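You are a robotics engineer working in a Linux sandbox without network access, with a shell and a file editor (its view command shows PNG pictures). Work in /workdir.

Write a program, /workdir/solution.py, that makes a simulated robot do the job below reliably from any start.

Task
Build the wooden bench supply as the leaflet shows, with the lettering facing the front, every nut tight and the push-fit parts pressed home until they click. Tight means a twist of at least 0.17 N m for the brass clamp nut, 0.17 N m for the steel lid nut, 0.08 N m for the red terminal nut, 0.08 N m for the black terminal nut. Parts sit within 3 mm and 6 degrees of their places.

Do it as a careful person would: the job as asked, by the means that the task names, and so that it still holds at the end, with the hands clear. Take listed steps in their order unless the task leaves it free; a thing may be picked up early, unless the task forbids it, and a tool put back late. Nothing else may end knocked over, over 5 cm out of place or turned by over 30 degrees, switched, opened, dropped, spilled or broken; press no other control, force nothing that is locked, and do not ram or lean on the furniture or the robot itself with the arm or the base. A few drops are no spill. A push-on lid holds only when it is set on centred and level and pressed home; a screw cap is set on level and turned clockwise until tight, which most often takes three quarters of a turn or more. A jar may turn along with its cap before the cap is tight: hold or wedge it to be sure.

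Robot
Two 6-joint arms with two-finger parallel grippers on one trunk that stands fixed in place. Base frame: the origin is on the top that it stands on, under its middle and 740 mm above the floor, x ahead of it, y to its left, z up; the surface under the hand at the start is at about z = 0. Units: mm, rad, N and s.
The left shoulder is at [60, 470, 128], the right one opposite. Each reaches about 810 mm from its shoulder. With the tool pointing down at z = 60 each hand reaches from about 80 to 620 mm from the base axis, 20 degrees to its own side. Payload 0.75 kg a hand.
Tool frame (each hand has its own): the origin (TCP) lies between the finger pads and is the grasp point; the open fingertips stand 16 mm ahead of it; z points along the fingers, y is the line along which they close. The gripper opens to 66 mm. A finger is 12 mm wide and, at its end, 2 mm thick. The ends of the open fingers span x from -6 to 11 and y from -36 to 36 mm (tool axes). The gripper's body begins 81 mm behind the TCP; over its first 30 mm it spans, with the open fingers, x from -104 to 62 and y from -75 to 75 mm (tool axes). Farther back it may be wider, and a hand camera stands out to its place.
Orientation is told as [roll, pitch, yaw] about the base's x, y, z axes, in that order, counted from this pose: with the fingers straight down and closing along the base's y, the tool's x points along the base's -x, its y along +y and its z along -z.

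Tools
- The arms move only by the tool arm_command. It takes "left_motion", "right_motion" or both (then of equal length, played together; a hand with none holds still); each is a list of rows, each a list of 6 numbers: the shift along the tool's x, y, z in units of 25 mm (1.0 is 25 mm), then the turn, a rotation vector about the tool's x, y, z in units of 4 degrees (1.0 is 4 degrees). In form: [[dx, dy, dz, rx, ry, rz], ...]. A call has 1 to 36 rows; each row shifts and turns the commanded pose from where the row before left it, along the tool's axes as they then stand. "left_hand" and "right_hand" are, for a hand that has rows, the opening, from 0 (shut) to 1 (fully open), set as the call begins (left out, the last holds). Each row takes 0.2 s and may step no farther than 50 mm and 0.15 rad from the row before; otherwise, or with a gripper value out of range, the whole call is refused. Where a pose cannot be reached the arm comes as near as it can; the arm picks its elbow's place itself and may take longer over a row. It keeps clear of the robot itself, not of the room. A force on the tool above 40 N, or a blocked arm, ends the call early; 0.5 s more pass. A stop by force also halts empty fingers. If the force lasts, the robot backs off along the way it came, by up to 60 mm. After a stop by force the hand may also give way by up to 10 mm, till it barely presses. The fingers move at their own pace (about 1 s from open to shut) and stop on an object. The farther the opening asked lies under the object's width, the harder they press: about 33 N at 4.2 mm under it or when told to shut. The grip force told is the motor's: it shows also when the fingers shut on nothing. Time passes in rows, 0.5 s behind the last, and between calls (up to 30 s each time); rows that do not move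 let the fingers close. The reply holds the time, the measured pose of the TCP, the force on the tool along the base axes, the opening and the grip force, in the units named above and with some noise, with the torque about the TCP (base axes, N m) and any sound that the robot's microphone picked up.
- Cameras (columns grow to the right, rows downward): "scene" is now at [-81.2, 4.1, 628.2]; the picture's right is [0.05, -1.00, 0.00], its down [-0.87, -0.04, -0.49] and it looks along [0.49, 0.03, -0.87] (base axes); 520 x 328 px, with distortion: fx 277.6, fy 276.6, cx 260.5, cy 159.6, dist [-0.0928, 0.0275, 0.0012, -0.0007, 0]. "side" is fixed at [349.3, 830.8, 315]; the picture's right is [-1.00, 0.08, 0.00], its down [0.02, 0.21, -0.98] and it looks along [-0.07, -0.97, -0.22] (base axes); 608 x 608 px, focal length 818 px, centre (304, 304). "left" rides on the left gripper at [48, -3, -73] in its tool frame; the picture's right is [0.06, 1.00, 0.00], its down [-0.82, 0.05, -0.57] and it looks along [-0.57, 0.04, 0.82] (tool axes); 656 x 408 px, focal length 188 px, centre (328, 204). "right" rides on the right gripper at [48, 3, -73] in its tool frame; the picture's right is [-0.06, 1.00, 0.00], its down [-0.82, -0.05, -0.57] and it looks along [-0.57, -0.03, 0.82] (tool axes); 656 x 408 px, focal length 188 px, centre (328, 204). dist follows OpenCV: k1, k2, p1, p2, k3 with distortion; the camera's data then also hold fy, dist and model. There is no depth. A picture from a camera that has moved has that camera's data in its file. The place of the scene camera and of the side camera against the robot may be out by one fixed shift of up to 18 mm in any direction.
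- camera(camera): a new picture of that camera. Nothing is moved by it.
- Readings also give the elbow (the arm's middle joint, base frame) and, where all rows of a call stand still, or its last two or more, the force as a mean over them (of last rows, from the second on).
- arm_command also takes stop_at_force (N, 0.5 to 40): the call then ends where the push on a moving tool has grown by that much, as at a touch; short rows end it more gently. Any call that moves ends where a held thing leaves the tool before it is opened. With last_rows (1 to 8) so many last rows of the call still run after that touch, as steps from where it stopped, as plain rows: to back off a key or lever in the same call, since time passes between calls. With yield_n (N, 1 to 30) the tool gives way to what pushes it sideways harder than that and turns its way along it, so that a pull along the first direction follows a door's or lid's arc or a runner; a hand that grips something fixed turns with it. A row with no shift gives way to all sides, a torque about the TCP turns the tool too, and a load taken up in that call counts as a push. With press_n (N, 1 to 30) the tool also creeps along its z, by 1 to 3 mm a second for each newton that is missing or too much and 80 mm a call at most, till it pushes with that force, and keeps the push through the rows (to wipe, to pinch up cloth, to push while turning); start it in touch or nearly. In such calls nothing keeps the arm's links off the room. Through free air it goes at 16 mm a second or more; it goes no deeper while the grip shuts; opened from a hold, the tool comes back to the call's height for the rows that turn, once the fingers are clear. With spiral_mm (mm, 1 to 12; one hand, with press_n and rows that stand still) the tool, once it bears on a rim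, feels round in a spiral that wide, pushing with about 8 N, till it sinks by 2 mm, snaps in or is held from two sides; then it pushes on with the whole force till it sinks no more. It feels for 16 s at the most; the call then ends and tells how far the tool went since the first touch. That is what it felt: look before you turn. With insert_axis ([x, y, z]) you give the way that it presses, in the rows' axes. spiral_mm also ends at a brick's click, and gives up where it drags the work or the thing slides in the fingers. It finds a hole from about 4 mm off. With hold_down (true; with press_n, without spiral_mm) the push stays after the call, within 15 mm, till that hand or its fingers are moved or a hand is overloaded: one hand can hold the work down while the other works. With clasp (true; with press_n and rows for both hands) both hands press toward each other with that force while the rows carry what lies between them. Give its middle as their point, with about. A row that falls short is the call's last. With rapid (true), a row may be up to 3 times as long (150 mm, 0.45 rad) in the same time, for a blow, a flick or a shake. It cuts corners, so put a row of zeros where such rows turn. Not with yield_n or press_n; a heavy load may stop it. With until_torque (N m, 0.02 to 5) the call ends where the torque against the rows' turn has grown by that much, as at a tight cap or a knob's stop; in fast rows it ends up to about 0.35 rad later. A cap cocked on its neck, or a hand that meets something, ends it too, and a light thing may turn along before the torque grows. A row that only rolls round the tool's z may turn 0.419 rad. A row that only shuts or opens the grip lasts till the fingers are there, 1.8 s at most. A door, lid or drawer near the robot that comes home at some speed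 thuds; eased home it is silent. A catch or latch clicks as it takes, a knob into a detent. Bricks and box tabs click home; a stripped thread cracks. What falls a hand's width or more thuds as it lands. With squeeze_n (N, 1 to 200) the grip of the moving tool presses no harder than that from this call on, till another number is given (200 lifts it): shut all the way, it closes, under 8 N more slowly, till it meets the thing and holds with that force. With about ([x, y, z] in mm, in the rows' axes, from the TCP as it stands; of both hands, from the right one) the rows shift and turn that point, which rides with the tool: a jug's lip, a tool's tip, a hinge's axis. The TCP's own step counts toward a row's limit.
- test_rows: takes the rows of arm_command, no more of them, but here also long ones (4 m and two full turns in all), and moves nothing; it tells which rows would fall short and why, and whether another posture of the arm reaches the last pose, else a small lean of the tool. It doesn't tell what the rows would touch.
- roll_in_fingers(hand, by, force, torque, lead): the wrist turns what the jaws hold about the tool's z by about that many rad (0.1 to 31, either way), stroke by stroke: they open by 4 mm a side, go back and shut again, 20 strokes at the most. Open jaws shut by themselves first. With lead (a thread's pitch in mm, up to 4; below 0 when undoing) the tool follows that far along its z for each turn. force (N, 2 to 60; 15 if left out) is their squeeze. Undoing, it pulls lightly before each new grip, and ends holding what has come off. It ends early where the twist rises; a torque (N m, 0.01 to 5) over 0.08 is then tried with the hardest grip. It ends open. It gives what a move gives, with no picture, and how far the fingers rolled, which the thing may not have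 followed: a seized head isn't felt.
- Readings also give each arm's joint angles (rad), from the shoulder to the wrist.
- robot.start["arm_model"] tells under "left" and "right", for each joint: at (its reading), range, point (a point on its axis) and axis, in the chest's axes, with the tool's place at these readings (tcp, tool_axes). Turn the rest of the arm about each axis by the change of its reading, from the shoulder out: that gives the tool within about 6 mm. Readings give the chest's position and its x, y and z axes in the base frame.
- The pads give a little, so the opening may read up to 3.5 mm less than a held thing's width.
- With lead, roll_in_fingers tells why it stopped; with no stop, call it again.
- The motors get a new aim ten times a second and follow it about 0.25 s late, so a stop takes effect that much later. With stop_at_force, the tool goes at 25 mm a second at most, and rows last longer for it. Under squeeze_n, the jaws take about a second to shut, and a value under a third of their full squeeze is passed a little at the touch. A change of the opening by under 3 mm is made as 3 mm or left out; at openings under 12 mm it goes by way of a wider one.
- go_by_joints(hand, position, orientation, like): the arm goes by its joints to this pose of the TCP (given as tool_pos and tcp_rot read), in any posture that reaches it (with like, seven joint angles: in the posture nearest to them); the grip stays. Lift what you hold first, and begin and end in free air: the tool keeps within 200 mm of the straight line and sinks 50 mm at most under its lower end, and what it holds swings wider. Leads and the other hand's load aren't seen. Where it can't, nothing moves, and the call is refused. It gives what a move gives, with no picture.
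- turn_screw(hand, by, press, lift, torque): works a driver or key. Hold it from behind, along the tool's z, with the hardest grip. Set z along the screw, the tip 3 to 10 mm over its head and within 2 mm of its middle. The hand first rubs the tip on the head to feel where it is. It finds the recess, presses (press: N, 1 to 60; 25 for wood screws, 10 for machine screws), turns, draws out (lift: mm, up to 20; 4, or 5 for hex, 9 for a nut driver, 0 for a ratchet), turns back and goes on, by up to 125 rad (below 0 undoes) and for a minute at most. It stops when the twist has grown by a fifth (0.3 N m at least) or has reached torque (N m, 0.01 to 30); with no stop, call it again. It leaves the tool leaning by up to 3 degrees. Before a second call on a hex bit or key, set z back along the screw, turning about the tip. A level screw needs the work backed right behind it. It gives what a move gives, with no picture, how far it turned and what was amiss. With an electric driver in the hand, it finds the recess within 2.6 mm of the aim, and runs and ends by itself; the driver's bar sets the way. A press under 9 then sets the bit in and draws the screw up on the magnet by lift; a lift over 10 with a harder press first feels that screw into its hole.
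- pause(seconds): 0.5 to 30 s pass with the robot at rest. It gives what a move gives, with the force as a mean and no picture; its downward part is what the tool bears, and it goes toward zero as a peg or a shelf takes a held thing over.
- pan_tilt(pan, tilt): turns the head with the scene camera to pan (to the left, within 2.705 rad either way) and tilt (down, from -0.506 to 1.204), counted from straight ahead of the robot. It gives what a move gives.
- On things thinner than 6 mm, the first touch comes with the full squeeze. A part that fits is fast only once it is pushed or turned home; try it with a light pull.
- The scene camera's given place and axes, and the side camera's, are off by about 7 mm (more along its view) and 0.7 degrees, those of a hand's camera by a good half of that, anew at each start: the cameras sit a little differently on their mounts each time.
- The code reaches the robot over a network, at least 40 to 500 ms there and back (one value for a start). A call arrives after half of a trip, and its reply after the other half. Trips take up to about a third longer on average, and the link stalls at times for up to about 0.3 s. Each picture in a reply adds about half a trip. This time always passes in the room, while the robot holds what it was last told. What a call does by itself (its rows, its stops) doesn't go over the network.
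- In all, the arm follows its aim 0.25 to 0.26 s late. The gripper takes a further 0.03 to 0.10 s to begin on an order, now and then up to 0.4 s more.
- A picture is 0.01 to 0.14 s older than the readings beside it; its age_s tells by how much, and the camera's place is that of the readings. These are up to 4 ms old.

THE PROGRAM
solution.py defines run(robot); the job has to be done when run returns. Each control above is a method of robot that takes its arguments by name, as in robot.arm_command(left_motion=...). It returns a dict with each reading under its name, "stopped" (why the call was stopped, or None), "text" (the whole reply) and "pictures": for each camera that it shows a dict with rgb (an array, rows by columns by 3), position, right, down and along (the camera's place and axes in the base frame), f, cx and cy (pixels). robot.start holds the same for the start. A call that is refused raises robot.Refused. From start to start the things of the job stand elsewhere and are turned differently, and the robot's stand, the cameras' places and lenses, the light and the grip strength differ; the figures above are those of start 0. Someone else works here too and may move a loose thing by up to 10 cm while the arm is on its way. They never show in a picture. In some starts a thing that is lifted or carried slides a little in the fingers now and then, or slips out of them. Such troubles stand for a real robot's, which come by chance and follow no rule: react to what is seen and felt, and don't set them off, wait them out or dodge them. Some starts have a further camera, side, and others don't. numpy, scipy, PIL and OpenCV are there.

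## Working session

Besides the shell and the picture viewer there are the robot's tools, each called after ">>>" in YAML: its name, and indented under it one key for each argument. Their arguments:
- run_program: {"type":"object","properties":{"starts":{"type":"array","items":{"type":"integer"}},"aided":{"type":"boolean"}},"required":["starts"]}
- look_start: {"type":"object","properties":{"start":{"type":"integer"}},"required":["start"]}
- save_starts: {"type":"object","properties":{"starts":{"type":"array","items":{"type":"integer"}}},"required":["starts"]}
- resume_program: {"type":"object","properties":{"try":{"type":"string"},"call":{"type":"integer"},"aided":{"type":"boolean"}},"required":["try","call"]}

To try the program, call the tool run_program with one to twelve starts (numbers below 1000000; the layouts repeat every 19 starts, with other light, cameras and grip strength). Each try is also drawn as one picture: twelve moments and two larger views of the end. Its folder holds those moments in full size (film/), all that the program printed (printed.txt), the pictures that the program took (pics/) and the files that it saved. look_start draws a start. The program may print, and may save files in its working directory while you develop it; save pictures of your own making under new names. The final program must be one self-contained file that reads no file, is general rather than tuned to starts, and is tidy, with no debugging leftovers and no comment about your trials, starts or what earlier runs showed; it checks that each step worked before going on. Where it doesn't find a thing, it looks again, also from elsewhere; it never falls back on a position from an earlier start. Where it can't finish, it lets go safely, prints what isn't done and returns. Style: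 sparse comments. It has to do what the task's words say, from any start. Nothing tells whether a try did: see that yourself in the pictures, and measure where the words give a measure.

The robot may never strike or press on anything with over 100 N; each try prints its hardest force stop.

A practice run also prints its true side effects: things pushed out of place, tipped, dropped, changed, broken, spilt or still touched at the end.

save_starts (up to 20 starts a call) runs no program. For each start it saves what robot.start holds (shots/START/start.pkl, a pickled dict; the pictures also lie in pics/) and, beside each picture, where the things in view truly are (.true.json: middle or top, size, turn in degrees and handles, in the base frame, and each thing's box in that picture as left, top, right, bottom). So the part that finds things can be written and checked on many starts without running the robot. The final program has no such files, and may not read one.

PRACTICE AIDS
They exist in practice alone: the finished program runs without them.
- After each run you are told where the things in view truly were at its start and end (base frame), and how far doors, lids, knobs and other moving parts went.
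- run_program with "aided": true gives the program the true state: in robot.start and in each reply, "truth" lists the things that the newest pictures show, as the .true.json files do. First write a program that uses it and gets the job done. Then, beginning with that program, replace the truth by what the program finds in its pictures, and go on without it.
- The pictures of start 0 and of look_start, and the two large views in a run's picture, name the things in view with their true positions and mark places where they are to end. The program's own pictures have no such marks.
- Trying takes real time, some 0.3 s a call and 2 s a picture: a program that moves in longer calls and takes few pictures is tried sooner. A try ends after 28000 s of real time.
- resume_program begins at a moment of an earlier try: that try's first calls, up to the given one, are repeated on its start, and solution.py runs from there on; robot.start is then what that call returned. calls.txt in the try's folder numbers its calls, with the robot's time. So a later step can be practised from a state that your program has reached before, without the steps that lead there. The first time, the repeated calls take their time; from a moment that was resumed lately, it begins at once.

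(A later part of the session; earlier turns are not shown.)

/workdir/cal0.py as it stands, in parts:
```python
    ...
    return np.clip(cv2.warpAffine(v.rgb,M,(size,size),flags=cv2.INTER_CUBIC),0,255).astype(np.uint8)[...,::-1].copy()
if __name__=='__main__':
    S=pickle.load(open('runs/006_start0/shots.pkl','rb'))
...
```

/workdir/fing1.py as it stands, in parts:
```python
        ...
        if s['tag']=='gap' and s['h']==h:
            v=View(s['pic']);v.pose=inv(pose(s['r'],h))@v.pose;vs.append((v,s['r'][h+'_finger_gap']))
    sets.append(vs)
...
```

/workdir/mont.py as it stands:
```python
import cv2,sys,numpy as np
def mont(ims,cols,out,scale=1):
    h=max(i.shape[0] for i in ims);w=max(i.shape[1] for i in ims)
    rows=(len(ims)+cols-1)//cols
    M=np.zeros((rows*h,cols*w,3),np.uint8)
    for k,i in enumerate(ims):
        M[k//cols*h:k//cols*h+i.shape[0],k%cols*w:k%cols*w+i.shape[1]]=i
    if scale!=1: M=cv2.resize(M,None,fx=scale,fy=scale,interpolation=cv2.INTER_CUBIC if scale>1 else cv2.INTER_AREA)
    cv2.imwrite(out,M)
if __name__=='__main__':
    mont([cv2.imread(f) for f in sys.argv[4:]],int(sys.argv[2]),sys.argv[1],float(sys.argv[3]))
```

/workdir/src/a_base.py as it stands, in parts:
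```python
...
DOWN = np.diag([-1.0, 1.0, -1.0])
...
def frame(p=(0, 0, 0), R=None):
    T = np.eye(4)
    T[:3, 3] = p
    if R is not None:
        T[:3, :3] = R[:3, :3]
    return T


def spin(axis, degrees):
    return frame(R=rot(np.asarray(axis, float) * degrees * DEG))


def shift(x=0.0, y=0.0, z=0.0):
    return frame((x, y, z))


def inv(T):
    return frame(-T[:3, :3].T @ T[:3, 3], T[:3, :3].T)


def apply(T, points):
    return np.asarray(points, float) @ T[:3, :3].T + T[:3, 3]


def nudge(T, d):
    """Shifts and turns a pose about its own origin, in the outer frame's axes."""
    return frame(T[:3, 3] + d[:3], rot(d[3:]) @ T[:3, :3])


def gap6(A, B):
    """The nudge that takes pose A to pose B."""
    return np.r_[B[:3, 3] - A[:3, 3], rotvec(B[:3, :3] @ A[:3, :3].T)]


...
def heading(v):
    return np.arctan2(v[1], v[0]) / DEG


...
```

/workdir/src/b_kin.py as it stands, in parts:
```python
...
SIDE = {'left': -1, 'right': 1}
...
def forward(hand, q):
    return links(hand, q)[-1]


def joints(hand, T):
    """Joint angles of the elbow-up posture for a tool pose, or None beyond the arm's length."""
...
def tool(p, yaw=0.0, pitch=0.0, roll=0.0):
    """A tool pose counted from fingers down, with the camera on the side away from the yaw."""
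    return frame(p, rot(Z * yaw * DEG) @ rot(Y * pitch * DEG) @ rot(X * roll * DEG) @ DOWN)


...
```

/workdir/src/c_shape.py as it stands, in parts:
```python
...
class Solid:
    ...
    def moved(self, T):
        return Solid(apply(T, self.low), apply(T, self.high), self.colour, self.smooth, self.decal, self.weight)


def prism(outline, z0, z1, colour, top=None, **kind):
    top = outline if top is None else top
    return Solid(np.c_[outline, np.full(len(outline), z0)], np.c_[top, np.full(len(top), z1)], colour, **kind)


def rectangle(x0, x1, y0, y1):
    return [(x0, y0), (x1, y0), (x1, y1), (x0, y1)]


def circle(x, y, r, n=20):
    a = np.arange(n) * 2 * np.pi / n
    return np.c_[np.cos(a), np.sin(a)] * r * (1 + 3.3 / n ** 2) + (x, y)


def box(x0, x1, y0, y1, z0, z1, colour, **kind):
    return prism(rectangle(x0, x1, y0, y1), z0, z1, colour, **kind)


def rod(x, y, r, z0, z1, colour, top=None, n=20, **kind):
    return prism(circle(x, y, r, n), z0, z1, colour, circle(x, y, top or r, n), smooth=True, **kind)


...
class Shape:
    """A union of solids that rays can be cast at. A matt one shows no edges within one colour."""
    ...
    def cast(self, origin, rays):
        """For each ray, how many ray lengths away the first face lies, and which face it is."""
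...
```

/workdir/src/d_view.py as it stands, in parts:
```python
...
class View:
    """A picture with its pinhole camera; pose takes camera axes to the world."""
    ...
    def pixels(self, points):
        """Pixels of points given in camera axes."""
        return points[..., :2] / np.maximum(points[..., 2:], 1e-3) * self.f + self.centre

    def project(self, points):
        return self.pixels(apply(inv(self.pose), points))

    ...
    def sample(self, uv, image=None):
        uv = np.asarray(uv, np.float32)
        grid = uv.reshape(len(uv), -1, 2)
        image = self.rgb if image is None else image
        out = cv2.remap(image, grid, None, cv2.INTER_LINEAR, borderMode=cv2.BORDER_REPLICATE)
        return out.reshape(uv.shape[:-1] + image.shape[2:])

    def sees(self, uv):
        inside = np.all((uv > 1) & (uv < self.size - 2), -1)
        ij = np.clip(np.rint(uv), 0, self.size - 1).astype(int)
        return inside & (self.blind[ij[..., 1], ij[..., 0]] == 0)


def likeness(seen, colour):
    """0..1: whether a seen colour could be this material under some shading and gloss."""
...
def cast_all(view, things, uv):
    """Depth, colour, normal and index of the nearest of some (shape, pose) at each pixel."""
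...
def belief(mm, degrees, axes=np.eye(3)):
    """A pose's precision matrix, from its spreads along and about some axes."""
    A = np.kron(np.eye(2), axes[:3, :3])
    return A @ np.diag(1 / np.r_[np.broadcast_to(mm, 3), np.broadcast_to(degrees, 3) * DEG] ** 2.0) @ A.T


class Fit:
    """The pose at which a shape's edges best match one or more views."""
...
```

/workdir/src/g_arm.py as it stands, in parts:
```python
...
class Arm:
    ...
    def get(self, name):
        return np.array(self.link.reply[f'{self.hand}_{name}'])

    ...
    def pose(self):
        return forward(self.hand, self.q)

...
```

>>> run_program:
  starts: [2,3,8,10,13,16]
  aided: true

```text
start 2: the program ran to its end; ended at 126 s after 94 calls; force stops 0; side effects: none; picture: runs/012_start2/film.png
truly, at the start (base frame, mm): plywood supply case middle [335.0, -59.0, 46.0], turned -89.0 degrees; ring transformer middle [138.0, -23.0, 15.0], turned -125.0 degrees; steel clamp disc middle [273.0, 171.0, 18.0], turned -90.0 degrees; green regulator board middle [379.0, 262.0, 8.0], turned 98.0 degrees; cream front panel middle [483.0, 144.0, 36.0], turned -90.0 degrees; black back panel middle [528.0, 144.0, 36.0], turned -90.0 degrees; plywood supply lid middle [439.0, -286.0, 17.0], turned 134.0 degrees; brass clamp nut middle [321.0, 53.0, 8.0], turned -92.0 degrees; blue smoothing capacitor middle [220.0, 227.0, 11.0], turned 53.0 degrees; finned heat sink middle [416.0, 58.0, 9.0], turned 179.0 degrees; steel lid nut middle [469.0, -116.0, 8.0], turned 95.0 degrees; steel lid nut middle [494.0, -26.0, 8.0], turned 37.0 degrees; black panel voltmeter middle [138.0, -154.0, 12.0], turned 170.0 degrees; red rocker switch middle [84.0, -257.0, 8.0], turned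 71.0 degrees; blue charging outlet middle [155.0, -213.0, 8.0], turned -60.0 degrees; white voltage knob middle [525.0, -109.0, 9.0], turned -29.0 degrees
truly, at the end (base frame, mm): plywood supply case middle [335.0, -59.0, 46.0], turned -89.0 degrees; ring transformer middle [138.0, -23.0, 15.0], turned -125.0 degrees; steel clamp disc middle [273.0, 171.0, 18.0], turned -90.0 degrees; green regulator board middle [379.0, 262.0, 8.0], turned 98.0 degrees; cream front panel middle [483.0, 144.0, 36.0], turned -90.0 degrees; black back panel middle [528.0, 144.0, 36.0], turned -90.0 degrees; plywood supply lid middle [439.0, -286.0, 17.0], turned 134.0 degrees; brass clamp nut middle [321.0, 53.0, 8.0], turned -92.0 degrees; blue smoothing capacitor middle [220.0, 227.0, 11.0], turned 53.0 degrees; finned heat sink middle [416.0, 58.0, 9.0], turned 179.0 degrees; steel lid nut middle [469.0, -116.0, 8.0], turned 95.0 degrees; steel lid nut middle [494.0, -26.0, 8.0], turned 37.0 degrees; black panel voltmeter middle [138.0, -154.0, 12.0], turned 170.0 degrees; red rocker switch middle [84.0, -257.0, 8.0], turned 71.0 degrees; blue charging outlet middle [155.0, -213.0, 8.0], turned -60.0 degrees; white voltage knob middle [525.0, -109.0, 9.0], turned -29.0 degrees

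start 3: the program ran to its end; ended at 128 s after 94 calls; force stops 0; side effects: none; picture: runs/012_start3/film.png
truly, at the start (base frame, mm): plywood supply case middle [335.0, 50.0, 46.0], turned -85.0 degrees; ring transformer middle [188.0, 87.0, 15.0], turned -100.0 degrees; steel clamp disc middle [277.0, 308.0, 18.0], turned -92.0 degrees; green regulator board middle [177.0, 235.0, 8.0], turned -12.0 degrees; cream front panel middle [486.0, 273.0, 36.0], turned -92.0 degrees; black back panel middle [531.0, 272.0, 36.0], turned -92.0 degrees; plywood supply lid middle [399.0, -144.0, 17.0], turned -91.0 degrees; brass clamp nut middle [297.0, 169.0, 8.0], turned -73.0 degrees; blue smoothing capacitor middle [443.0, 207.0, 15.0], turned -26.0 degrees; finned heat sink middle [208.0, 170.0, 9.0], turned -89.0 degrees; steel lid nut middle [463.0, 124.0, 8.0], turned -54.0 degrees; steel lid nut middle [485.0, 0.0, 8.0], turned -89.0 degrees; black panel voltmeter middle [269.0, -382.0, 12.0], turned 164.0 degrees; red rocker switch middle [246.0, -128.0, 8.0], turned -122.0 degrees; blue charging outlet middle [264.0, -264.0, 8.0], turned -74.0 degrees; white voltage knob middle [362.0, -305.0, 9.0], turned 52.0 degrees
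truly, at the end (base frame, mm): plywood supply case middle [335.0, 50.0, 46.0], turned -85.0 degrees; ring transformer middle [188.0, 87.0, 15.0], turned -100.0 degrees; steel clamp disc middle [277.0, 308.0, 18.0], turned -92.0 degrees; green regulator board middle [177.0, 235.0, 8.0], turned -12.0 degrees; cream front panel middle [486.0, 273.0, 36.0], turned -92.0 degrees; black back panel middle [531.0, 272.0, 36.0], turned -92.0 degrees; plywood supply lid middle [399.0, -144.0, 17.0], turned -91.0 degrees; brass clamp nut middle [297.0, 169.0, 8.0], turned -73.0 degrees; blue smoothing capacitor middle [443.0, 207.0, 15.0], turned -26.0 degrees; finned heat sink middle [208.0, 170.0, 9.0], turned -89.0 degrees; steel lid nut middle [463.0, 124.0, 8.0], turned -54.0 degrees; steel lid nut middle [485.0, 0.0, 8.0], turned -89.0 degrees; black panel voltmeter middle [269.0, -382.0, 12.0], turned 164.0 degrees; red rocker switch middle [246.0, -128.0, 8.0], turned -122.0 degrees; blue charging outlet middle [264.0, -264.0, 8.0], turned -74.0 degrees; white voltage knob middle [362.0, -305.0, 9.0], turned 52.0 degrees

start 8: the program ran to its end; ended at 134 s after 94 calls; force stops 0; side effects: none; picture: runs/012_start8/film.png
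truly, at the start (base frame, mm): plywood supply case middle [190.0, -75.0, 46.0], turned 90.0 degrees; ring transformer middle [109.0, 58.0, 15.0], turned -107.0 degrees; steel clamp disc middle [203.0, 164.0, 18.0], turned -89.0 degrees; green regulator board middle [325.0, 120.0, 24.0], turned 155.0 degrees; cream front panel middle [413.0, 141.0, 36.0], turned -89.0 degrees; black back panel middle [458.0, 142.0, 36.0], turned -89.0 degrees; plywood supply lid middle [372.0, -378.0, 17.0], turned 164.0 degrees; brass clamp nut middle [276.0, 33.0, 8.0], turned -116.0 degrees; blue smoothing capacitor middle [551.0, 118.0, 11.0], turned 32.0 degrees; finned heat sink middle [218.0, 265.0, 9.0], turned 122.0 degrees; steel lid nut middle [346.0, -92.0, 8.0], turned 100.0 degrees; steel lid nut middle [427.0, -155.0, 8.0], turned 115.0 degrees; black panel voltmeter middle [231.0, -441.0, 12.0], turned 20.0 degrees; red rocker switch middle [253.0, -232.0, 8.0], turned 82.0 degrees; blue charging outlet middle [106.0, -325.0, 8.0], turned -74.0 degrees; white voltage knob middle [33.0, -273.0, 9.0], turned -63.0 degrees
truly, at the end (base frame, mm): plywood supply case middle [190.0, -75.0, 46.0], turned 90.0 degrees; ring transformer middle [109.0, 58.0, 15.0], turned -107.0 degrees; steel clamp disc middle [203.0, 164.0, 18.0], turned -89.0 degrees; green regulator board middle [325.0, 120.0, 24.0], turned 155.0 degrees; cream front panel middle [413.0, 141.0, 36.0], turned -89.0 degrees; black back panel middle [458.0, 142.0, 36.0], turned -89.0 degrees; plywood supply lid middle [372.0, -378.0, 17.0], turned 164.0 degrees; brass clamp nut middle [276.0, 33.0, 8.0], turned -116.0 degrees; blue smoothing capacitor middle [551.0, 118.0, 11.0], turned 32.0 degrees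; finned heat sink middle [218.0, 265.0, 9.0], turned 122.0 degrees; steel lid nut middle [346.0, -92.0, 8.0], turned 100.0 degrees; steel lid nut middle [427.0, -155.0, 8.0], turned 115.0 degrees; black panel voltmeter middle [231.0, -441.0, 12.0], turned 20.0 degrees; red rocker switch middle [253.0, -232.0, 8.0], turned 82.0 degrees; blue charging outlet middle [106.0, -325.0, 8.0], turned -74.0 degrees; white voltage knob middle [33.0, -273.0, 9.0], turned -63.0 degrees

start 10: the program ran to its end; ended at 131 s after 94 calls; force stops 0; side effects: none; picture: runs/012_start10/film.png
truly, at the start (base frame, mm): plywood supply case middle [295.0, -56.0, 46.0], turned -97.0 degrees; ring transformer middle [230.0, 90.0, 15.0], turned -85.0 degrees; steel clamp disc middle [273.0, 171.0, 18.0], turned -90.0 degrees; green regulator board middle [599.0, 181.0, 8.0], turned 110.0 degrees; cream front panel middle [483.0, 144.0, 36.0], turned -90.0 degrees; black back panel middle [528.0, 144.0, 36.0], turned -90.0 degrees; plywood supply lid middle [411.0, -384.0, 17.0], turned 13.0 degrees; brass clamp nut middle [446.0, 18.0, 8.0], turned -82.0 degrees; blue smoothing capacitor middle [195.0, 233.0, 11.0], turned -38.0 degrees; finned heat sink middle [482.0, 251.0, 9.0], turned -35.0 degrees; steel lid nut middle [507.0, 34.0, 8.0], turned 66.0 degrees; steel lid nut middle [454.0, -214.0, 8.0], turned -163.0 degrees; black panel voltmeter middle [512.0, -94.0, 12.0], turned -14.0 degrees; red rocker switch middle [179.0, -315.0, 8.0], turned -7.0 degrees; blue charging outlet middle [343.0, -232.0, 8.0], turned 48.0 degrees; white voltage knob middle [284.0, -210.0, 9.0], turned -128.0 degrees
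truly, at the end (base frame, mm): plywood supply case middle [295.0, -56.0, 46.0], turned -97.0 degrees; ring transformer middle [230.0, 90.0, 15.0], turned -85.0 degrees; steel clamp disc middle [273.0, 171.0, 18.0], turned -90.0 degrees; green regulator board middle [599.0, 181.0, 8.0], turned 110.0 degrees; cream front panel middle [483.0, 144.0, 36.0], turned -90.0 degrees; black back panel middle [528.0, 144.0, 36.0], turned -90.0 degrees; plywood supply lid middle [411.0, -384.0, 17.0], turned 13.0 degrees; brass clamp nut middle [446.0, 18.0, 8.0], turned -82.0 degrees; blue smoothing capacitor middle [195.0, 233.0, 11.0], turned -38.0 degrees; finned heat sink middle [482.0, 251.0, 9.0], turned -35.0 degrees; steel lid nut middle [507.0, 34.0, 8.0], turned 66.0 degrees; steel lid nut middle [454.0, -214.0, 8.0], turned -163.0 degrees; black panel voltmeter middle [512.0, -94.0, 12.0], turned -14.0 degrees; red rocker switch middle [179.0, -315.0, 8.0], turned -7.0 degrees; blue charging outlet middle [343.0, -232.0, 8.0], turned 48.0 degrees; white voltage knob middle [284.0, -210.0, 9.0], turned -128.0 degrees

start 13: the program ran to its end; ended at 129 s after 94 calls; force stops 0; side effects: none; picture: runs/012_start13/film.png
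truly, at the start (base frame, mm): plywood supply case middle [249.0, -5.0, 46.0], turned -95.0 degrees; ring transformer middle [48.0, 103.0, 15.0], turned -171.0 degrees; steel clamp disc middle [223.0, 221.0, 18.0], turned -90.0 degrees; green regulator board middle [247.0, 243.0, 25.0], turned -1.0 degrees; cream front panel middle [433.0, 193.0, 36.0], turned -90.0 degrees; black back panel middle [478.0, 193.0, 36.0], turned -90.0 degrees; plywood supply lid middle [348.0, -276.0, 17.0], turned -64.0 degrees; brass clamp nut middle [370.0, 12.0, 8.0], turned -91.0 degrees; blue smoothing capacitor middle [121.0, 219.0, 11.0], turned 61.0 degrees; finned heat sink middle [389.0, 298.0, 9.0], turned 49.0 degrees; steel lid nut middle [394.0, 55.0, 8.0], turned 14.0 degrees; steel lid nut middle [406.0, -30.0, 8.0], turned 156.0 degrees; black panel voltmeter middle [87.0, -241.0, 12.0], turned 76.0 degrees; red rocker switch middle [475.0, -90.0, 8.0], turned -77.0 degrees; blue charging outlet middle [117.0, -38.0, 8.0], turned 82.0 degrees; white voltage knob middle [114.0, -142.0, 9.0], turned -36.0 degrees
truly, at the end (base frame, mm): plywood supply case middle [249.0, -5.0, 46.0], turned -95.0 degrees; ring transformer middle [48.0, 103.0, 15.0], turned -171.0 degrees; steel clamp disc middle [223.0, 221.0, 18.0], turned -90.0 degrees; green regulator board middle [247.0, 243.0, 25.0], turned -1.0 degrees; cream front panel middle [433.0, 193.0, 36.0], turned -90.0 degrees; black back panel middle [478.0, 193.0, 36.0], turned -90.0 degrees; plywood supply lid middle [348.0, -276.0, 17.0], turned -64.0 degrees; brass clamp nut middle [370.0, 12.0, 8.0], turned -91.0 degrees; blue smoothing capacitor middle [121.0, 219.0, 11.0], turned 61.0 degrees; finned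 heat sink middle [389.0, 298.0, 9.0], turned 49.0 degrees; steel lid nut middle [394.0, 55.0, 8.0], turned 14.0 degrees; steel lid nut middle [406.0, -30.0, 8.0], turned 156.0 degrees; black panel voltmeter middle [87.0, -241.0, 12.0], turned 76.0 degrees; red rocker switch middle [475.0, -90.0, 8.0], turned -77.0 degrees; blue charging outlet middle [117.0, -38.0, 8.0], turned 82.0 degrees; white voltage knob middle [114.0, -142.0, 9.0], turned -36.0 degrees

start 16: the program ran to its end; ended at 150 s after 94 calls; force stops 0; side effects: none; picture: runs/012_start16/film.png
truly, at the start (base frame, mm): plywood supply case middle [296.0, -12.0, 46.0], turned -88.0 degrees; ring transformer middle [148.0, 286.0, 15.0], turned -91.0 degrees; steel clamp disc middle [223.0, 221.0, 18.0], turned -90.0 degrees; green regulator board middle [553.0, 250.0, 8.0], turned 43.0 degrees; cream front panel middle [433.0, 194.0, 36.0], turned -90.0 degrees; black back panel middle [478.0, 194.0, 36.0], turned -90.0 degrees; plywood supply lid middle [384.0, -369.0, 17.0], turned -107.0 degrees; brass clamp nut middle [308.0, 103.0, 8.0], turned -83.0 degrees; blue smoothing capacitor middle [337.0, 175.0, 17.0], turned 70.0 degrees; finned heat sink middle [308.0, -143.0, 9.0], turned 106.0 degrees; steel lid nut middle [443.0, 28.0, 8.0], turned -139.0 degrees; steel lid nut middle [415.0, -27.0, 8.0], turned -109.0 degrees; black panel voltmeter middle [441.0, -123.0, 12.0], turned 162.0 degrees; red rocker switch middle [74.0, -68.0, 8.0], turned -76.0 degrees; blue charging outlet middle [134.0, -81.0, 8.0], turned -152.0 degrees; white voltage knob middle [306.0, -198.0, 9.0], turned -67.0 degrees
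truly, at the end (base frame, mm): plywood supply case middle [296.0, -12.0, 46.0], turned -88.0 degrees; ring transformer middle [148.0, 286.0, 15.0], turned -91.0 degrees; steel clamp disc middle [223.0, 221.0, 18.0], turned -90.0 degrees; green regulator board middle [553.0, 250.0, 8.0], turned 43.0 degrees; cream front panel middle [433.0, 194.0, 36.0], turned -90.0 degrees; black back panel middle [478.0, 194.0, 36.0], turned -90.0 degrees; plywood supply lid middle [384.0, -369.0, 17.0], turned -107.0 degrees; brass clamp nut middle [308.0, 103.0, 8.0], turned -83.0 degrees; blue smoothing capacitor middle [337.0, 175.0, 17.0], turned 70.0 degrees; finned heat sink middle [308.0, -143.0, 9.0], turned 106.0 degrees; steel lid nut middle [443.0, 28.0, 8.0], turned -139.0 degrees; steel lid nut middle [415.0, -27.0, 8.0], turned -109.0 degrees; black panel voltmeter middle [441.0, -123.0, 12.0], turned 162.0 degrees; red rocker switch middle [74.0, -68.0, 8.0], turned -76.0 degrees; blue charging outlet middle [134.0, -81.0, 8.0], turned -152.0 degrees; white voltage knob middle [306.0, -198.0, 9.0], turned -67.0 degrees
```

```bash
cd /workdir && cat > src/e_models.py <<'E'
# ---------------------------------------------------------------- the kit, in mm and rgb

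MAT, WOOD, PINE = (120, 150, 130), (150, 98, 64), (185, 135, 88)
BLACK, WHITE, STEEL, BRASS = (48, 48, 50), (205, 195, 195), (160, 158, 170), (190, 140, 55)
RED, BLUE, NAVY, GREEN, COPPER = (200, 48, 44), (55, 95, 190), (45, 48, 98), (30, 115, 68), (165, 88, 35)


def fingers(gap):
    knee = rectangle(-18.7, 16.5, 4.7, 23.2)
    one = [prism(knee, -28, 17.4, BLACK, rectangle(-2.4, 7.8, 0, 0.9)),
           prism(rectangle(-27.7, 16.5, 7.3, 27), -53, -28, BLACK, knee),
           rod(15, -50.5, 13, -27.5, -6, BLACK, weight=0).moved(spin(X, 90)),
           box(-21, 20, 6, 27, -78, -53, BLACK, weight=0)]
    one = [s.moved(shift(y=gap / 2)) for s in one]
    return Shape(one + [s.moved(np.diag([1.0, -1, 1, 1])) for s in one], matt=True)


def case_solids():
    s = [box(-75, 75, -85, 85, 0, 8, WOOD), rod(0, 42, 27, 8, 8.6, BLACK, n=32),
         rod(0, 42, 7, 8.6, 26, WHITE), rod(0, 42, 2.6, 26, 53, STEEL, n=12)]
    for k in (-1, 1):
        s += [box(70 * k, 75 * k, -85, 85, 8, 68, WOOD), box(66 * k, 70 * k, -77.2, 77.2, 8, 68, WOOD),
              rod(54 * k, 62, 3.6, 8, 66.5, (150, 90, 35), n=12), rod(54 * k, 62, 2.5, 66.5, 85.3, STEEL, n=12),
              rod(54 * k, 62, 2.5, 85.3, 88.3, STEEL, top=1.5, n=12)]
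        s += [box(66 * k, 70 * k, 80.8 * j, 85 * j, 8, 68, WOOD) for j in (-1, 1)]
        s += [rod(46 * k, y, 3.5, 8, 17, WHITE, n=12) for y in (-24, -48)]
    return s
E
cat > src/f_find.py <<'E'
# ---------------------------------------------------------------- searching from above

AREA = (-30, 700, -560, 560)


class Mosaic:
    """Views blended into one picture of a level plane; rows run along x, columns along y."""

    def __init__(self, views, level, area=AREA, step=2.0):
        self.corner, self.step = np.array([area[0], area[2]], float), step
        x, y = np.mgrid[area[0]:area[1]:step, area[2]:area[3]:step]
        points = np.dstack([x, y, np.full_like(x, level)]).astype(np.float32)
        total, weights = np.zeros_like(points), np.full(x.shape, 1e-12, np.float32)
        for view in views:
            q = (points - view.pose[:3, 3].astype(np.float32)) @ view.pose[:3, :3].astype(np.float32)
            uv = view.pixels(q)
            height = view.pose[2, 3] - level
            weight = (height ** 2 / (q ** 2).sum(-1)) ** 8 * (200 / height) ** 4 * view.sees(uv)
            total += view.sample(uv) * weight[..., None]
            weights += weight
        self.rgb, self.seen = total / weights[..., None], weights > 1e-7
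        self.maps = {}

    def like(self, colour):
        if colour not in self.maps:
            self.maps[colour] = np.where(self.seen, likeness(self.rgb, np.float32(colour)), 0.3).astype(np.float32)
        return self.maps[colour]

    def search(self, shape, rest, yaws, count=3):
        """The best (score, pose) for a shape that lies in the pose rest, shifted and turned."""
        n = int(shape.radius / self.step) + 5
        grid = np.mgrid[-n:n + 1, -n:n + 1].reshape(2, -1).T * self.step
        best, turn = np.full(self.seen.shape, -np.inf, np.float32), np.zeros(self.seen.shape)
        for yaw in yaws:
            T = inv(spin(Z, yaw) @ rest)
            face = shape.cast(apply(T, (0, 0, 3000)), np.c_[grid, np.full(len(grid), -3000)] @ T[:3, :3].T)[1]
            face = face.reshape(2 * n + 1, -1)
            inside = face >= 0
            rim = cv2.dilate(inside.astype(np.uint8), np.ones((7, 7))) > cv2.dilate(inside.astype(np.uint8), np.ones((3, 3)))
            score, total = 0.0, 0.0
            for colour in np.unique(shape.colour[face[inside]], axis=0):
                mask = inside & (shape.colour[face] == colour).all(-1)
                share = mask.sum() / inside.sum()
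                kernel = mask / mask.sum() * share ** 0.5 - rim / rim.sum() * share ** 0.5 * 0.7
                score = score + cv2.filter2D(self.like(tuple(colour)), -1, kernel.astype(np.float32))
                total += share ** 0.5
            turn[score / total > best] = yaw
            best = np.maximum(best, score / total)
        found = []
        for _ in range(count):
            i, j = np.unravel_index(best.argmax(), best.shape)
            found.append((float(best[i, j]), shift(*(self.corner + self.step * np.array([i, j]))) @ spin(Z, turn[i, j]) @ rest))
            cv2.circle(best, (int(j), int(i)), max(n // 3, 4), -np.inf, -1)
        return found
E
cat > data.py <<'E'
from dev import *
def rpose(r,h): return frame(r[h+'_tool_pos'],Rotation.from_euler('xyz',r[h+'_tcp_rot']).as_matrix()@DOWN)
def load(path):
    S,tr=pickle.load(open(path+'/shots.pkl','rb'))
    for s in S: s['pic']['rgb']=cv2.imdecode(s['pic']['rgb'],1)
    return S,tr
def tpose(t): return shift(*t['centre'][:2])@spin(Z,t['yaw'])
E
cat > t.py <<'E'
from data import *
case=Shape(case_solids())
for st in (2,3,8,10,13,16):
    S,tr=load(f'runs/012_start{st}')
    s=S[0];v=View(s['pic']);t=time.time()
    M=Mosaic([v],20,step=4);g=M.rgb[M.seen];g=g[(g[:,1]>g[:,0]*1.05)&(g[:,1]>g[:,2]*.97)&(g.min(1)>50)];v.rgb*=np.float32(MAT/np.median(g,0))
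    M=Mosaic([v],20,step=4);R=M.search(case,np.eye(4),range(0,360,8),4);T0=tpose([t for t in tr if 'case' in t['name']][0])
    print(st,time.time()-t)
    for sc,T in R:
        F=Fit(case,[v],T,belief(10,(1,1,5)),spans=(5,3,2),spacing=1.5);print('  %.2f %.2f'%(sc,F.score),gap6(T0,T)[[0,1,5]]*[1,1,57],gap6(T0,F.pose)*[1,1,1,57,57,57])
E
python3 t.py
```

```text
2 0.5935425758361816
  0.64 0.47 [-13.    -1.     0.99] [-9.3   2.54  4.85 -0.16  0.11 -0.27]
  0.51 0.11 [  83.   -217.    -46.76] [  92.42 -233.6   -17.62   -0.68   -0.82  -47.03]
  0.38 0.18 [ 15.   -37.    56.71] [ 18.24 -32.75  -7.37   0.52   0.05  54.81]
  0.37 0.14 [  7.    39.   -54.72] [  8.82  37.3    2.46  -0.89  -1.24 -54.21]
3 0.5836234092712402
  0.64 0.58 [-1.   18.   -2.98] [-8.46 12.48 18.99 -0.01 -0.11  0.49]
  0.52 0.15 [  55.   -182.     -2.98] [  65.68 -178.28    1.42   -0.21   -1.27   -5.34]
  0.38 0.19 [ 19.   -22.    52.73] [ 23.68 -18.82   5.64   0.02  -0.43  56.51]
  0.37 0.18 [ 19.   58.  -58.7] [ 13.8   50.08  10.3   -0.95   0.47 -55.77]
8 0.5800397396087646
  0.58 0.48 [ -4.   -25.    -1.99] [ -9.09 -20.97  24.75  -0.2    0.35  -0.69]
  0.54 0.15 [ 176.   -329.     69.64] [ 180.2  -332.76    7.63   -1.51    1.47   71.75]
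  0.41 0.19 [-24.   -65.   -65.66] [-27.3  -58.94  13.54  -1.38   0.07 -60.94]
  0.35 0.11 [ 164.  -373.    77.6] [ 173.14 -370.18    3.09   -0.11   -1.05   74.85]
10 0.5946347713470459
  0.70 0.51 [-5.    4.    0.99] [-2.38  3.46  9.2   0.29  0.09  0.37]
  0.50 0.16 [ 103.   -316.    104.46] [ 113.58 -323.99    3.26    0.93   -0.31  109.25]
  0.40 0.15 [ 15.   -36.    56.71] [ 19.03 -34.21  -0.64   0.37   0.49  57.07]
  0.37 0.17 [ 27.    36.   -54.72] [ 28.3   35.28  -1.87  -0.67   1.02 -55.41]
13 0.5937418937683105
  0.63 0.48 [-3.    5.   -0.99] [-10.9    3.96  26.64  -0.06  -0.11   0.82]
  0.55 0.11 [  97.   -271.     30.84] [ 100.44 -271.88   11.      1.12    0.07   34.55]
  0.39 0.07 [ 89.  197.  174.1] [ 96.69 200.81 -14.21   0.85   1.61 177.72]
  0.38 0.15 [ 25.    41.   -56.71] [ 29.17  38.35  -3.38  -0.78  -0.72 -57.12]
16 0.5930285453796387
  0.67 0.48 [-2.  0.  0.] [-1.95 -0.21  7.63  0.31  0.14 -0.01]
  0.51 0.14 [  78.   -348.    -23.88] [  91.35 -353.26   -3.6     0.28    0.32  -19.64]
  0.39 0.15 [ 18.   -40.    55.71] [ 22.32 -33.97   0.14   0.71   0.35  54.95]
  0.37 0.10 [ 42.   188.   175.09] [ 48.06 183.38   1.9   -1.02   0.31 176.8 ]
```

```bash
cd /workdir && cat > cal.py <<'E'
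from data import *
from scipy.optimize import least_squares
case=Shape(case_solids())
def balance(views):
    M=Mosaic(views,0,step=6);g=M.rgb[M.seen];g=g[(g[:,1]>g[:,0]*1.05)&(g[:,1]>g[:,2]*.97)&(g.min(1)>50)];return np.float32(MAT/np.median(g,0))
def mask(v,T,gap):
    for s in fingers(gap).solids:
        uv=v.project(apply(T,np.r_[s.low,s.high]))
        if s.weight: cv2.fillConvexPoly(v.blind,cv2.convexHull(np.clip(uv,-3000,3000).astype(np.int32)),1)
    v.blind=cv2.dilate(v.blind,np.ones((7,7)))
def solve(obs,fing,x0):
    def res(x):
        out=[x[:24]/np.tile([.04]*6+[4]*3+[.008]*3,2)];B=shift(x[24],x[25])@spin(Z,x[26])
        for k,h in enumerate(SIDE):
            dq,m=x[12*k:12*k+6],nudge(np.eye(4),x[12*k+6:12*k+12])
            if h in fing: out.append(fing[h][1]@gap6(np.eye(4),m@fing[h][0]))
            for (hh,q,C,W) in obs:
                if hh==h: out.append(W@gap6(B,forward(h,q+dq)@m@C))
        return np.concatenate(out)
    s=least_squares(res,x0,loss='soft_l1',x_scale=np.r_[np.tile([.01]*6+[1]*3+[.01]*3,2),1,1,1]);return s.x,s.fun
def whiten(P,mm,deg): return np.linalg.cholesky(np.linalg.inv(np.linalg.inv(P)*4+np.linalg.inv(belief(mm,deg)))).T
def calibrate(S,tr,verbose=False):
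    T0=tpose([t for t in tr if 'case' in t['name']][0]);x=np.r_[np.zeros(24),T0[:2,3]+[8,-10],heading(T0[:3,0])+1];obs=[];fing={};gains={}
    def view(s,x):
        h=s['h'];k=list(SIDE).index(h);T=rpose(s['r'],h);v=View(s['pic'],gains.get(h,1));M=inv(T)@v.pose
        v.tool=forward(h,joints(h,T)+x[12*k:12*k+6]);v.q=joints(h,T);v.M=M;v.pose=v.tool@nudge(np.eye(4),x[12*k+6:12*k+12])@M;mask(v,v.tool,s['r'][h+'_finger_gap']);return v
    for h in SIDE:
        gains[h]=balance([view(s,x) for s in S if s['h']==h and s['tag']=='gap'][-1:])
        vs=[]
        for s in S:
            if s['h']==h and s['tag']=='gap':
                v=View(s['pic'],gains[h]);v.pose=inv(rpose(s['r'],h))@v.pose;vs.append((v,fingers(s['r'][h+'_finger_gap'])))
        starts=[shift(*d) for d in np.r_[[np.zeros(3)],4*np.eye(3),-4*np.eye(3)]]
        Fs=[max((Fit(sh,[v],T,belief(4,.5),spans=(12,6,3,2),anchor=np.eye(4)) for T in starts),key=lambda F:F.score) for v,sh in vs]
        if verbose:
            for F in Fs: print('  finger %.2f'%F.score,gap6(np.eye(4),F.pose)*[1,1,1,57,57,57])
        P=sum(F.precision for F in Fs);d=np.linalg.solve(P,sum(F.precision@gap6(np.eye(4),F.pose) for F in Fs))
        fing[h]=(nudge(np.eye(4),d),whiten(P,1.0,.5))
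    x,_=solve(obs,fing,x)
    for h in SIDE:
        for i,s in enumerate([s for s in S if s['h']==h and s['tag']=='case']):
            v=view(s,x);B=shift(x[24],x[25])@spin(Z,x[26])
            Fs=[Fit(case,[v],B,belief(15,5),spans=(8,4,2))]
            if Fs[0].score<.45:
                M=Mosaic([v],20,(x[24]-170,x[24]+170,x[25]-170,x[25]+170),3)
                Fs+=[Fit(case,[v],T@shift(z=dz),belief(15,5),spans=(12,8,4,2)) for sc,T in M.search(case,np.eye(4),x[26]+np.arange(-12,13,4),1) for dz in(0,-12,12)]
            F=max(Fs,key=lambda F:F.score)
            if verbose: print('  ',h,i,['%.2f'%F.score for F in Fs],gap6(B,F.pose)*[1,1,1,57,57,57])
            if F.score>.42:
                obs.append((h,v.q,v.M@inv(v.pose)@F.pose,whiten(F.precision,.5,.15)));x,r=solve(obs,fing,x)
    print(len(obs),'res %.2f'%r[24:].std(),'case',gap6(T0,shift(x[24],x[25])@spin(Z,x[26]))[[0,1,5]]*[1,1,57])
    for k,h in enumerate(SIDE): print('   dq',x[12*k:12*k+6]*1000,'mount',x[12*k+6:12*k+12]*[1,1,1,57,57,57],'finger resid',gap6(np.eye(4),nudge(np.eye(4),x[12*k+6:12*k+12])@fing[h][0])*[1,1,1,57,57,57])
    for s in S:
        if s['h']: s['v']=view(s,x)
    return x
if __name__=='__main__':
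  import sys
  for st in (2,3,8,10,13,16):
    S,tr=load(f'runs/012_start{st}');t=time.time();x=calibrate(S,tr,st==2);print(st,time.time()-t)
    pickle.dump(([(s['tag'],s['h'],s['v'].pose,s['v'].tool) for s in S if s['h']],x),open(f'v/cal{st}.pkl','wb'))
    M=Mosaic([s['v'] for s in S if s['h'] and s['tag']!='gap'],10,step=1);cv2.imwrite(f'v/mos{st}.png',np.clip(M.rgb[::-1,::-1,::-1],0,255).astype(np.uint8))
E
python3 cal.py
```

```text
  finger 0.85 [-2.15  0.8  -3.31 -0.07  0.76  0.13]
  finger 0.89 [-3.52  1.05 -0.15  0.06  0.53  0.28]
  finger 0.88 [-3.37  1.11 -0.48  0.02  0.46  0.26]
  finger 0.89 [-0.95  1.5  -1.66 -0.49  0.63 -0.27]
  finger 0.89 [-0.94  1.37 -0.99 -0.54  0.48 -0.45]
  finger 0.88 [-1.01  1.27 -0.92 -0.46  0.35 -0.38]
   left 0 ['0.14', '0.51', '0.50', '0.51'] [-54.46   6.8    2.5   -1.35   6.32  -2.01]
   left 1 ['0.48'] [-1.39  2.79 -0.55  0.33  0.34 -0.1 ]
   left 2 ['0.57'] [-2.09 -1.54  0.45 -0.21  0.09  0.06]
   left 3 ['0.49'] [ 0.29 -1.73  2.13  0.11 -0.14 -0.09]
   left 4 ['0.50'] [ 0.33  0.14 -0.02 -0.09 -0.19 -0.22]
   left 5 ['0.60'] [-0.7   0.31 -0.28 -0.24  0.21 -0.04]
   left 6 ['0.54'] [ 0.56 -0.42  0.43  0.18  0.26 -0.44]
   left 7 ['0.51'] [-0.12  0.59 -0.25 -0.32  0.31 -0.01]
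   left 8 ['0.49'] [-0.01 -0.07  0.19  0.06  0.3  -0.07]
   right 0 ['0.14', '0.49', '0.49', '0.50'] [-20.54 -16.03   0.75  -1.51  -1.35   2.65]
   right 1 ['0.49'] [ 2.04 -1.95 -0.94  0.17 -0.22 -0.  ]
   right 2 ['0.53'] [-0.28 -0.07  0.29 -0.1   0.49  0.29]
   right 3 ['0.47'] [ 0.42  1.99  1.84  0.54 -0.09  0.23]
   right 4 ['0.52'] [-0.94 -0.76 -0.8   0.09 -0.16  0.06]
   right 5 ['0.55'] [0.14 0.6  1.17 0.09 0.38 0.18]
   right 6 ['0.52'] [ 0.15 -0.96 -0.23  0.07 -0.08  0.3 ]
   right 7 ['0.53'] [ 0.07 -0.04  0.25  0.02  0.31  0.01]
   right 8 ['0.50'] [ 0.1  -0.23  0.33  0.17  0.17  0.05]
18 res 0.61 case [ 3.06  1.38 -0.67]
   dq [  41.84   12.8    -1.08 -111.18  -45.89   -8.6 ] mount [ 4.13 -1.92  0.24  0.13  0.01 -0.03] finger resid [ 0.75 -0.94 -0.26  0.04  0.5   0.06]
   dq [-12.1   -2.79  10.32  30.77 -20.87  66.14] mount [ 1.69 -1.47  0.92  0.39  0.02  0.17] finger resid [ 0.69 -0.06 -0.16 -0.03  0.5  -0.11]
2 6.65924596786499
18 res 0.45 case [ 1.56 -2.63 -0.33]
   dq [  8.6    7.04   2.32  -0.93 -28.97 133.55] mount [-3.74 -1.06  7.86  0.04 -0.1  -0.18] finger resid [ 1.44  0.   -0.22 -0.    0.39  0.11]
   dq [ -5.44   9.8   -6.35 -17.87  31.53  -8.2 ] mount [-0.36 -0.55  4.82  0.18 -0.1  -0.15] finger resid [ 0.67  0.25 -0.71 -0.14  0.37  0.15]
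3 6.01530122756958
17 res 0.68 case [ 3.12 -2.83 -0.58]
   dq [-23.75   3.51   2.96  59.49  -4.71 -47.07] mount [-7.94 -5.12  2.87 -0.27 -0.04 -0.3 ] finger resid [ 0.41 -0.67 -2.54 -0.23  0.65  0.62]
   dq [  7.05   1.11   8.38 -32.08 -15.51 -63.  ] mount [-4.1  -5.11  9.89  0.09 -0.35  0.05] finger resid [ 0.6  -0.53 -2.1  -0.18  0.29 -0.17]
8 9.102753400802612Traceback (most recent call last):
  File "/workdir/cal.py", line 59, in <module>
    S,tr=load(f'runs/012_start{st}');t=time.time();x=calibrate(S,tr,st==2);print(st,time.time()-t)
                                                     ~~~~~~~~~^^^^^^^^^^^^
  File "/workdir/cal.py", line 51, in calibrate
    print(len(obs),'res %.2f'%r[24:].std(),'case',gap6(T0,shift(x[24],x[25])@spin(Z,x[26]))[[0,1,5]]*[1,1,57])
                              ^
UnboundLocalError: cannot access local variable 'r' where it is not associated with a value
```

```bash
cd /workdir && cat > t.py <<'E'
from cal import *
S,tr=load('runs/012_start10')
try: calibrate(S,tr,True)
except Exception as e: print(e)
mont([s['pic']['rgb'][::-1,::-1,::-1] for s in S if s['tag'] in('gap','case')][2:6],2,'v/a.png')
E
python3 t.py
```

```text
  finger 0.90 [-0.71  0.51  0.14 -0.15  0.92  0.29]
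  finger 0.92 [-0.61  0.53  0.   -0.2   0.72  0.09]
  finger 0.92 [-0.83  0.53  0.6  -0.21  0.76 -0.03]
  finger 0.88 [-2.75  2.73 -0.59 -0.43  0.62  0.04]
  finger 0.89 [-3.28  2.59  0.87 -0.42  0.42 -0.  ]
  finger 0.89 [-3.24  2.56  1.55 -0.41  0.41 -0.  ]
   left 0 ['0.07', '0.14', '0.13', '0.18'] [-21.26 -29.7   -2.62   1.8   -2.52  -8.77]
   left 1 ['0.05', '0.16', '0.15', '0.11'] [-27.24 -24.77  -7.87   4.21  -2.06 -13.37]
   left 2 ['0.07', '0.16', '0.15', '0.15'] [-34.66 -28.93 -12.96  -1.6   -5.62  -6.62]
   left 3 ['0.10', '0.15', '0.13', '0.18'] [-26.3  -32.79   3.94   2.1   -2.14 -11.19]
   left 4 ['0.05', '0.14', '0.14', '0.14'] [-20.88 -30.26  -9.17   4.22  -7.15 -11.07]
   left 5 ['0.07', '0.18', '0.19', '0.19'] [-63.75 -83.57 -10.87  -5.4   -0.51  18.35]
   left 6 ['0.06', '0.16', '0.13', '0.17'] [-24.47 -34.92   3.34   3.06  -1.68 -10.94]
   left 7 ['0.06', '0.14', '0.13', '0.13'] [-32.43 -34.01 -12.98   0.3   -5.29 -11.56]
   left 8 ['0.07', '0.18', '0.14', '0.12'] [-22.34 -32.98   2.18   0.91  -2.11 -10.22]
   right 0 ['0.07', '0.14', '0.15', '0.13'] [-23.76 -24.92  -8.11   9.    -6.68 -12.82]
   right 1 ['0.06', '0.14', '0.13', '0.14'] [-26.8  -30.45  -4.05   5.62  -5.98 -10.67]
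   right 2 ['0.08', '0.14', '0.13', '0.11'] [-33.41 -29.86  -6.22   0.7   -5.25  -9.73]
   right 3 ['0.09', '0.16', '0.15', '0.15'] [-26.34 -25.96   3.31   3.08   0.03 -11.97]
   right 4 ['0.06', '0.14', '0.14', '0.15'] [-26.68 -28.93   2.52   2.83  -0.3   -9.87]
   right 5 ['0.07', '0.12', '0.12', '0.11'] [-28.77 -23.38  -1.02  -0.57   0.77 -10.3 ]
   right 6 ['0.05', '0.12', '0.10', '0.12'] [-23.75 -24.66  -1.54   1.69  -2.23 -11.43]
   right 7 ['0.05', '0.14', '0.13', '0.15'] [-32.51 -29.66   2.04   0.28   0.13 -10.68]
   right 8 ['0.06', '0.16', '0.18', '0.15'] [-16.22 -23.64  -9.6    2.99  -5.6  -10.34]
cannot access local variable 'r' where it is not associated with a value
```

View /workdir/v/a.png

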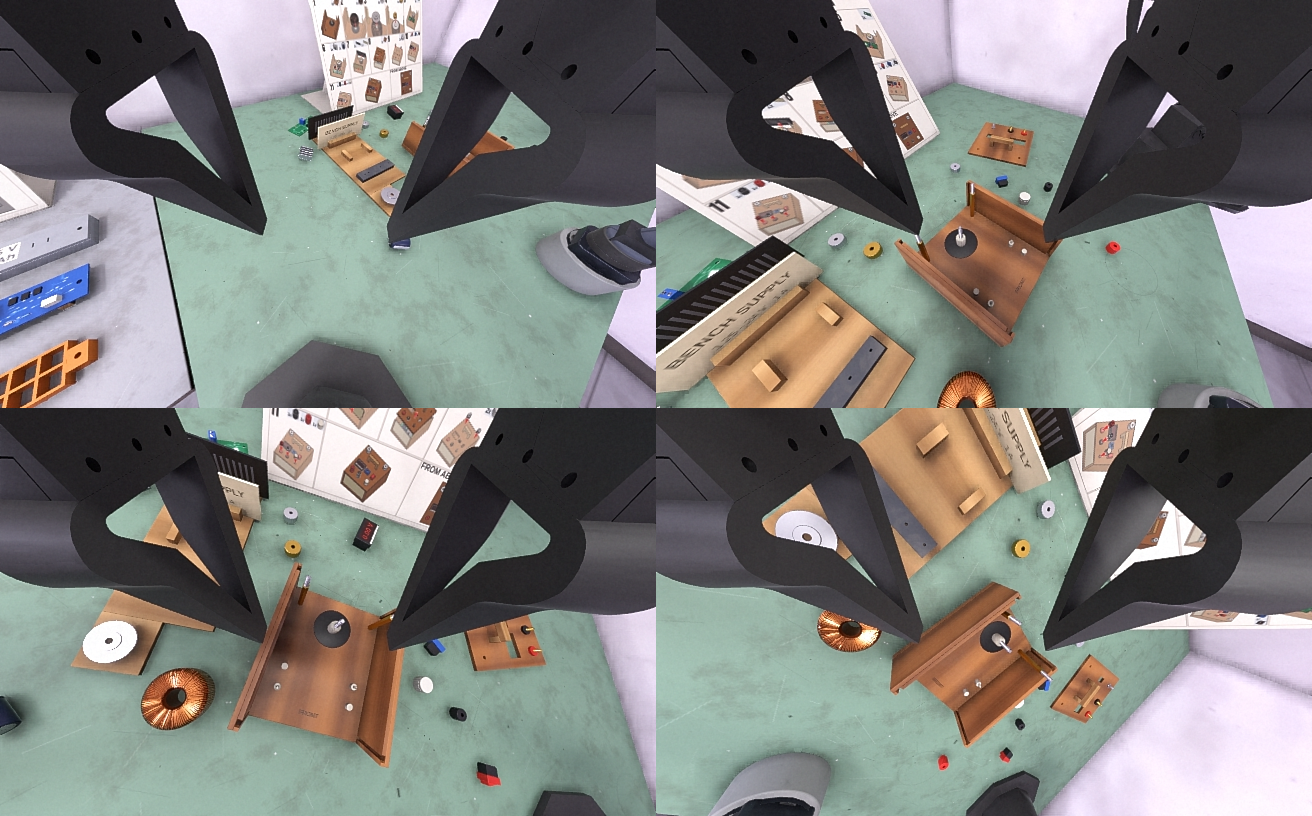

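View /workdir/v/mos2.png

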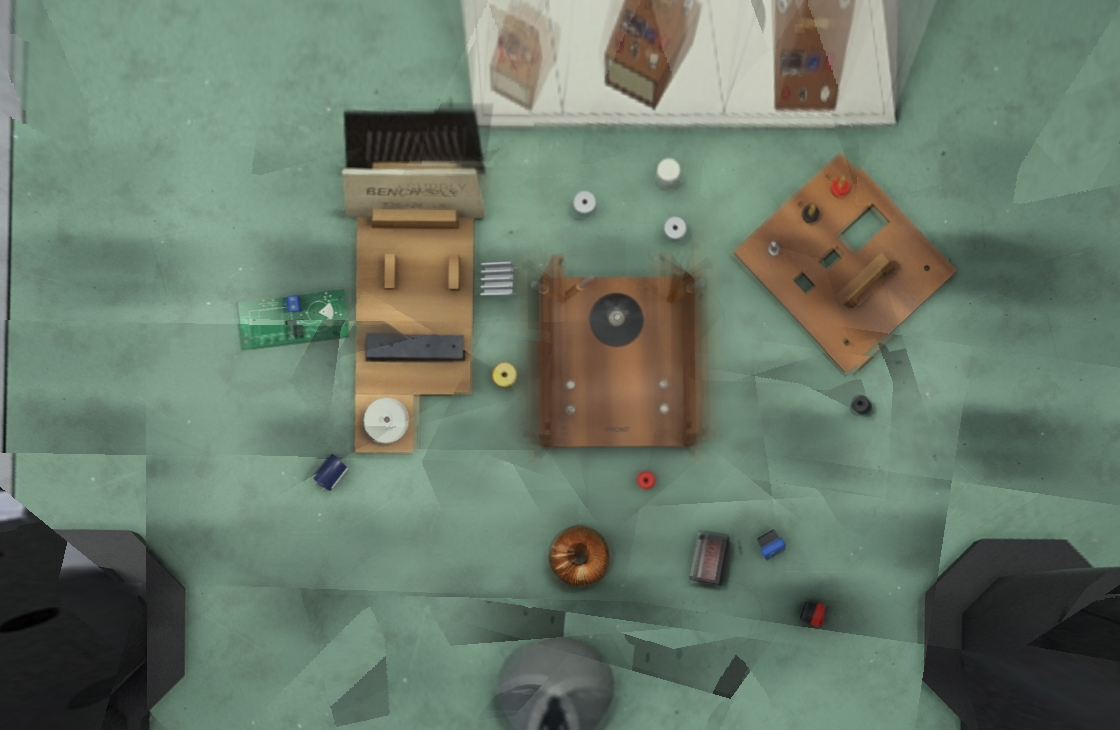

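```bash
cd /workdir && python3 - <<'E'
s=open('cal.py').read()
s=s.replace("out=[x[:24]/np.tile([.04]*6+[4]*3+[.008]*3,2)];","out=[(x-np.r_[np.zeros(24),x0[24:]])/np.r_[np.tile([.025,.01,.01,.05,.035,.06]+[4]*3+[.006]*3,2),30,30,3]];").replace("r[24:]","r[27:]")
a=s.index('def mask');b=s.index('def solve')
s=s[:a]+'''def mask(v,T,gap):
    uv=np.mgrid[2:408:4,2:656:4][::-1].reshape(2,-1).T
    hit=cast_all(v,[(fingers(gap),T)],uv)[3].reshape(102,164)>=0
    v.blind=cv2.resize(cv2.dilate(hit.astype(np.uint8),np.ones((3,3))),(656,408),interpolation=cv2.INTER_NEAREST)
'''+s[b:]
s=s.replace("for st in (2,3,8,10,13,16)","for st in (10,13,16,2,3,8)").replace("st==2","False")
open('cal.py','w').write(s)
E
python3 cal.py; cat > t.py <<'E'
from cal import *
S,tr=load('runs/012_start10');C=pickle.load(open('v/cal10.pkl','rb'))[0]
ims=[]
for s,c in list(zip(S[1:],C))[:3]:
    v=View(s['pic']);v.pose=c[2];mask(v,c[3],s['r']['left_finger_gap']);im=s['pic']['rgb'][...,::-1].copy();im[v.blind>0,2]+=60;ims.append(im)
mont(ims,2,'v/a.png')
E
python3 t.py
```

```text
18 res 0.49 case [ 2.93 -0.45  0.3 ]
   dq [-20.88  -2.01   4.41  42.9   -4.35  27.4 ] mount [ 2.12 -0.89 -0.98  0.43 -0.39  0.01] finger resid [ 1.36 -0.4  -0.65  0.14  0.41 -0.05]
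   dq [ -9.87   6.08   1.57  19.19  -6.44 -14.58] mount [ 4.31 -2.25 -2.09  0.37 -0.08 -0.03] finger resid [ 1.02  0.4  -0.98  0.03  0.37  0.07]
10 6.833997964859009
18 res 0.48 case [-1.67  2.29  0.34]
   dq [  4.42   1.79   9.65 -33.12   3.32 -29.56] mount [-1.56 -1.63  4.   -0.31  0.23 -0.02] finger resid [ 1.33 -0.27 -0.86  0.11  0.5   0.07]
   dq [ -6.86   6.1    2.25  27.91  -1.65 -19.78] mount [ 4.3   4.38 -2.28  0.25 -0.1  -0.01] finger resid [ 0.9   0.47 -1.47 -0.08  0.43 -0.  ]
13 6.565744638442993
18 res 0.49 case [-3.2   1.13  0.55]
   dq [-37.99  -0.58   6.57  70.15  40.47   3.  ] mount [ 0.52 -0.61 -5.57  0.15  0.26 -0.09] finger resid [ 1.12 -0.05 -0.23 -0.07  0.34  0.2 ]
   dq [-12.48   4.86   5.2   30.39  14.37 -16.95] mount [ 4.34 -1.48 -2.53  0.36 -0.08  0.13] finger resid [ 1.1   0.32 -1.08  0.22  0.45 -0.35]
16 6.638996839523315
18 res 0.62 case [ 3.13  1.46 -0.66]
   dq [  41.62   12.24   -0.35 -111.01  -46.26   -8.58] mount [ 4.12 -1.95  0.31  0.12  0.01 -0.02] finger resid [ 0.78 -0.99 -0.27  0.02  0.54  0.05]
   dq [-12.06  -1.96   9.33  30.65 -20.38  67.37] mount [ 1.75 -1.51  0.88  0.37  0.01  0.1 ] finger resid [ 0.74 -0.09 -0.18 -0.05  0.48 -0.17]
2 7.117861032485962
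18 res 0.45 case [ 1.53 -2.65 -0.32]
   dq [  8.68   6.84   2.49  -0.96 -29.08 135.01] mount [-3.76 -1.06  7.9   0.05 -0.09 -0.11] finger resid [ 1.43  0.01 -0.23  0.    0.41  0.18]
   dq [ -5.43   9.19  -5.59 -17.8   31.14  -9.29] mount [-0.39 -0.56  4.89  0.17 -0.09 -0.1 ] finger resid [ 0.65  0.23 -0.65 -0.14  0.39  0.21]
3 6.3559324741363525
17 res 0.68 case [ 3.26 -2.78 -0.59]
   dq [-23.98   3.47   2.99  59.46  -4.66 -45.45] mount [-7.92 -5.11  2.88 -0.26 -0.05 -0.19] finger resid [ 0.4  -0.67 -2.4  -0.18  0.56  0.69]
   dq [  6.79   1.37   7.9  -32.1  -15.26 -63.04] mount [-4.12 -5.12  9.94  0.09 -0.35  0.05] finger resid [ 0.58 -0.53 -2.03 -0.18  0.28 -0.17]
8 9.105551481246948
```

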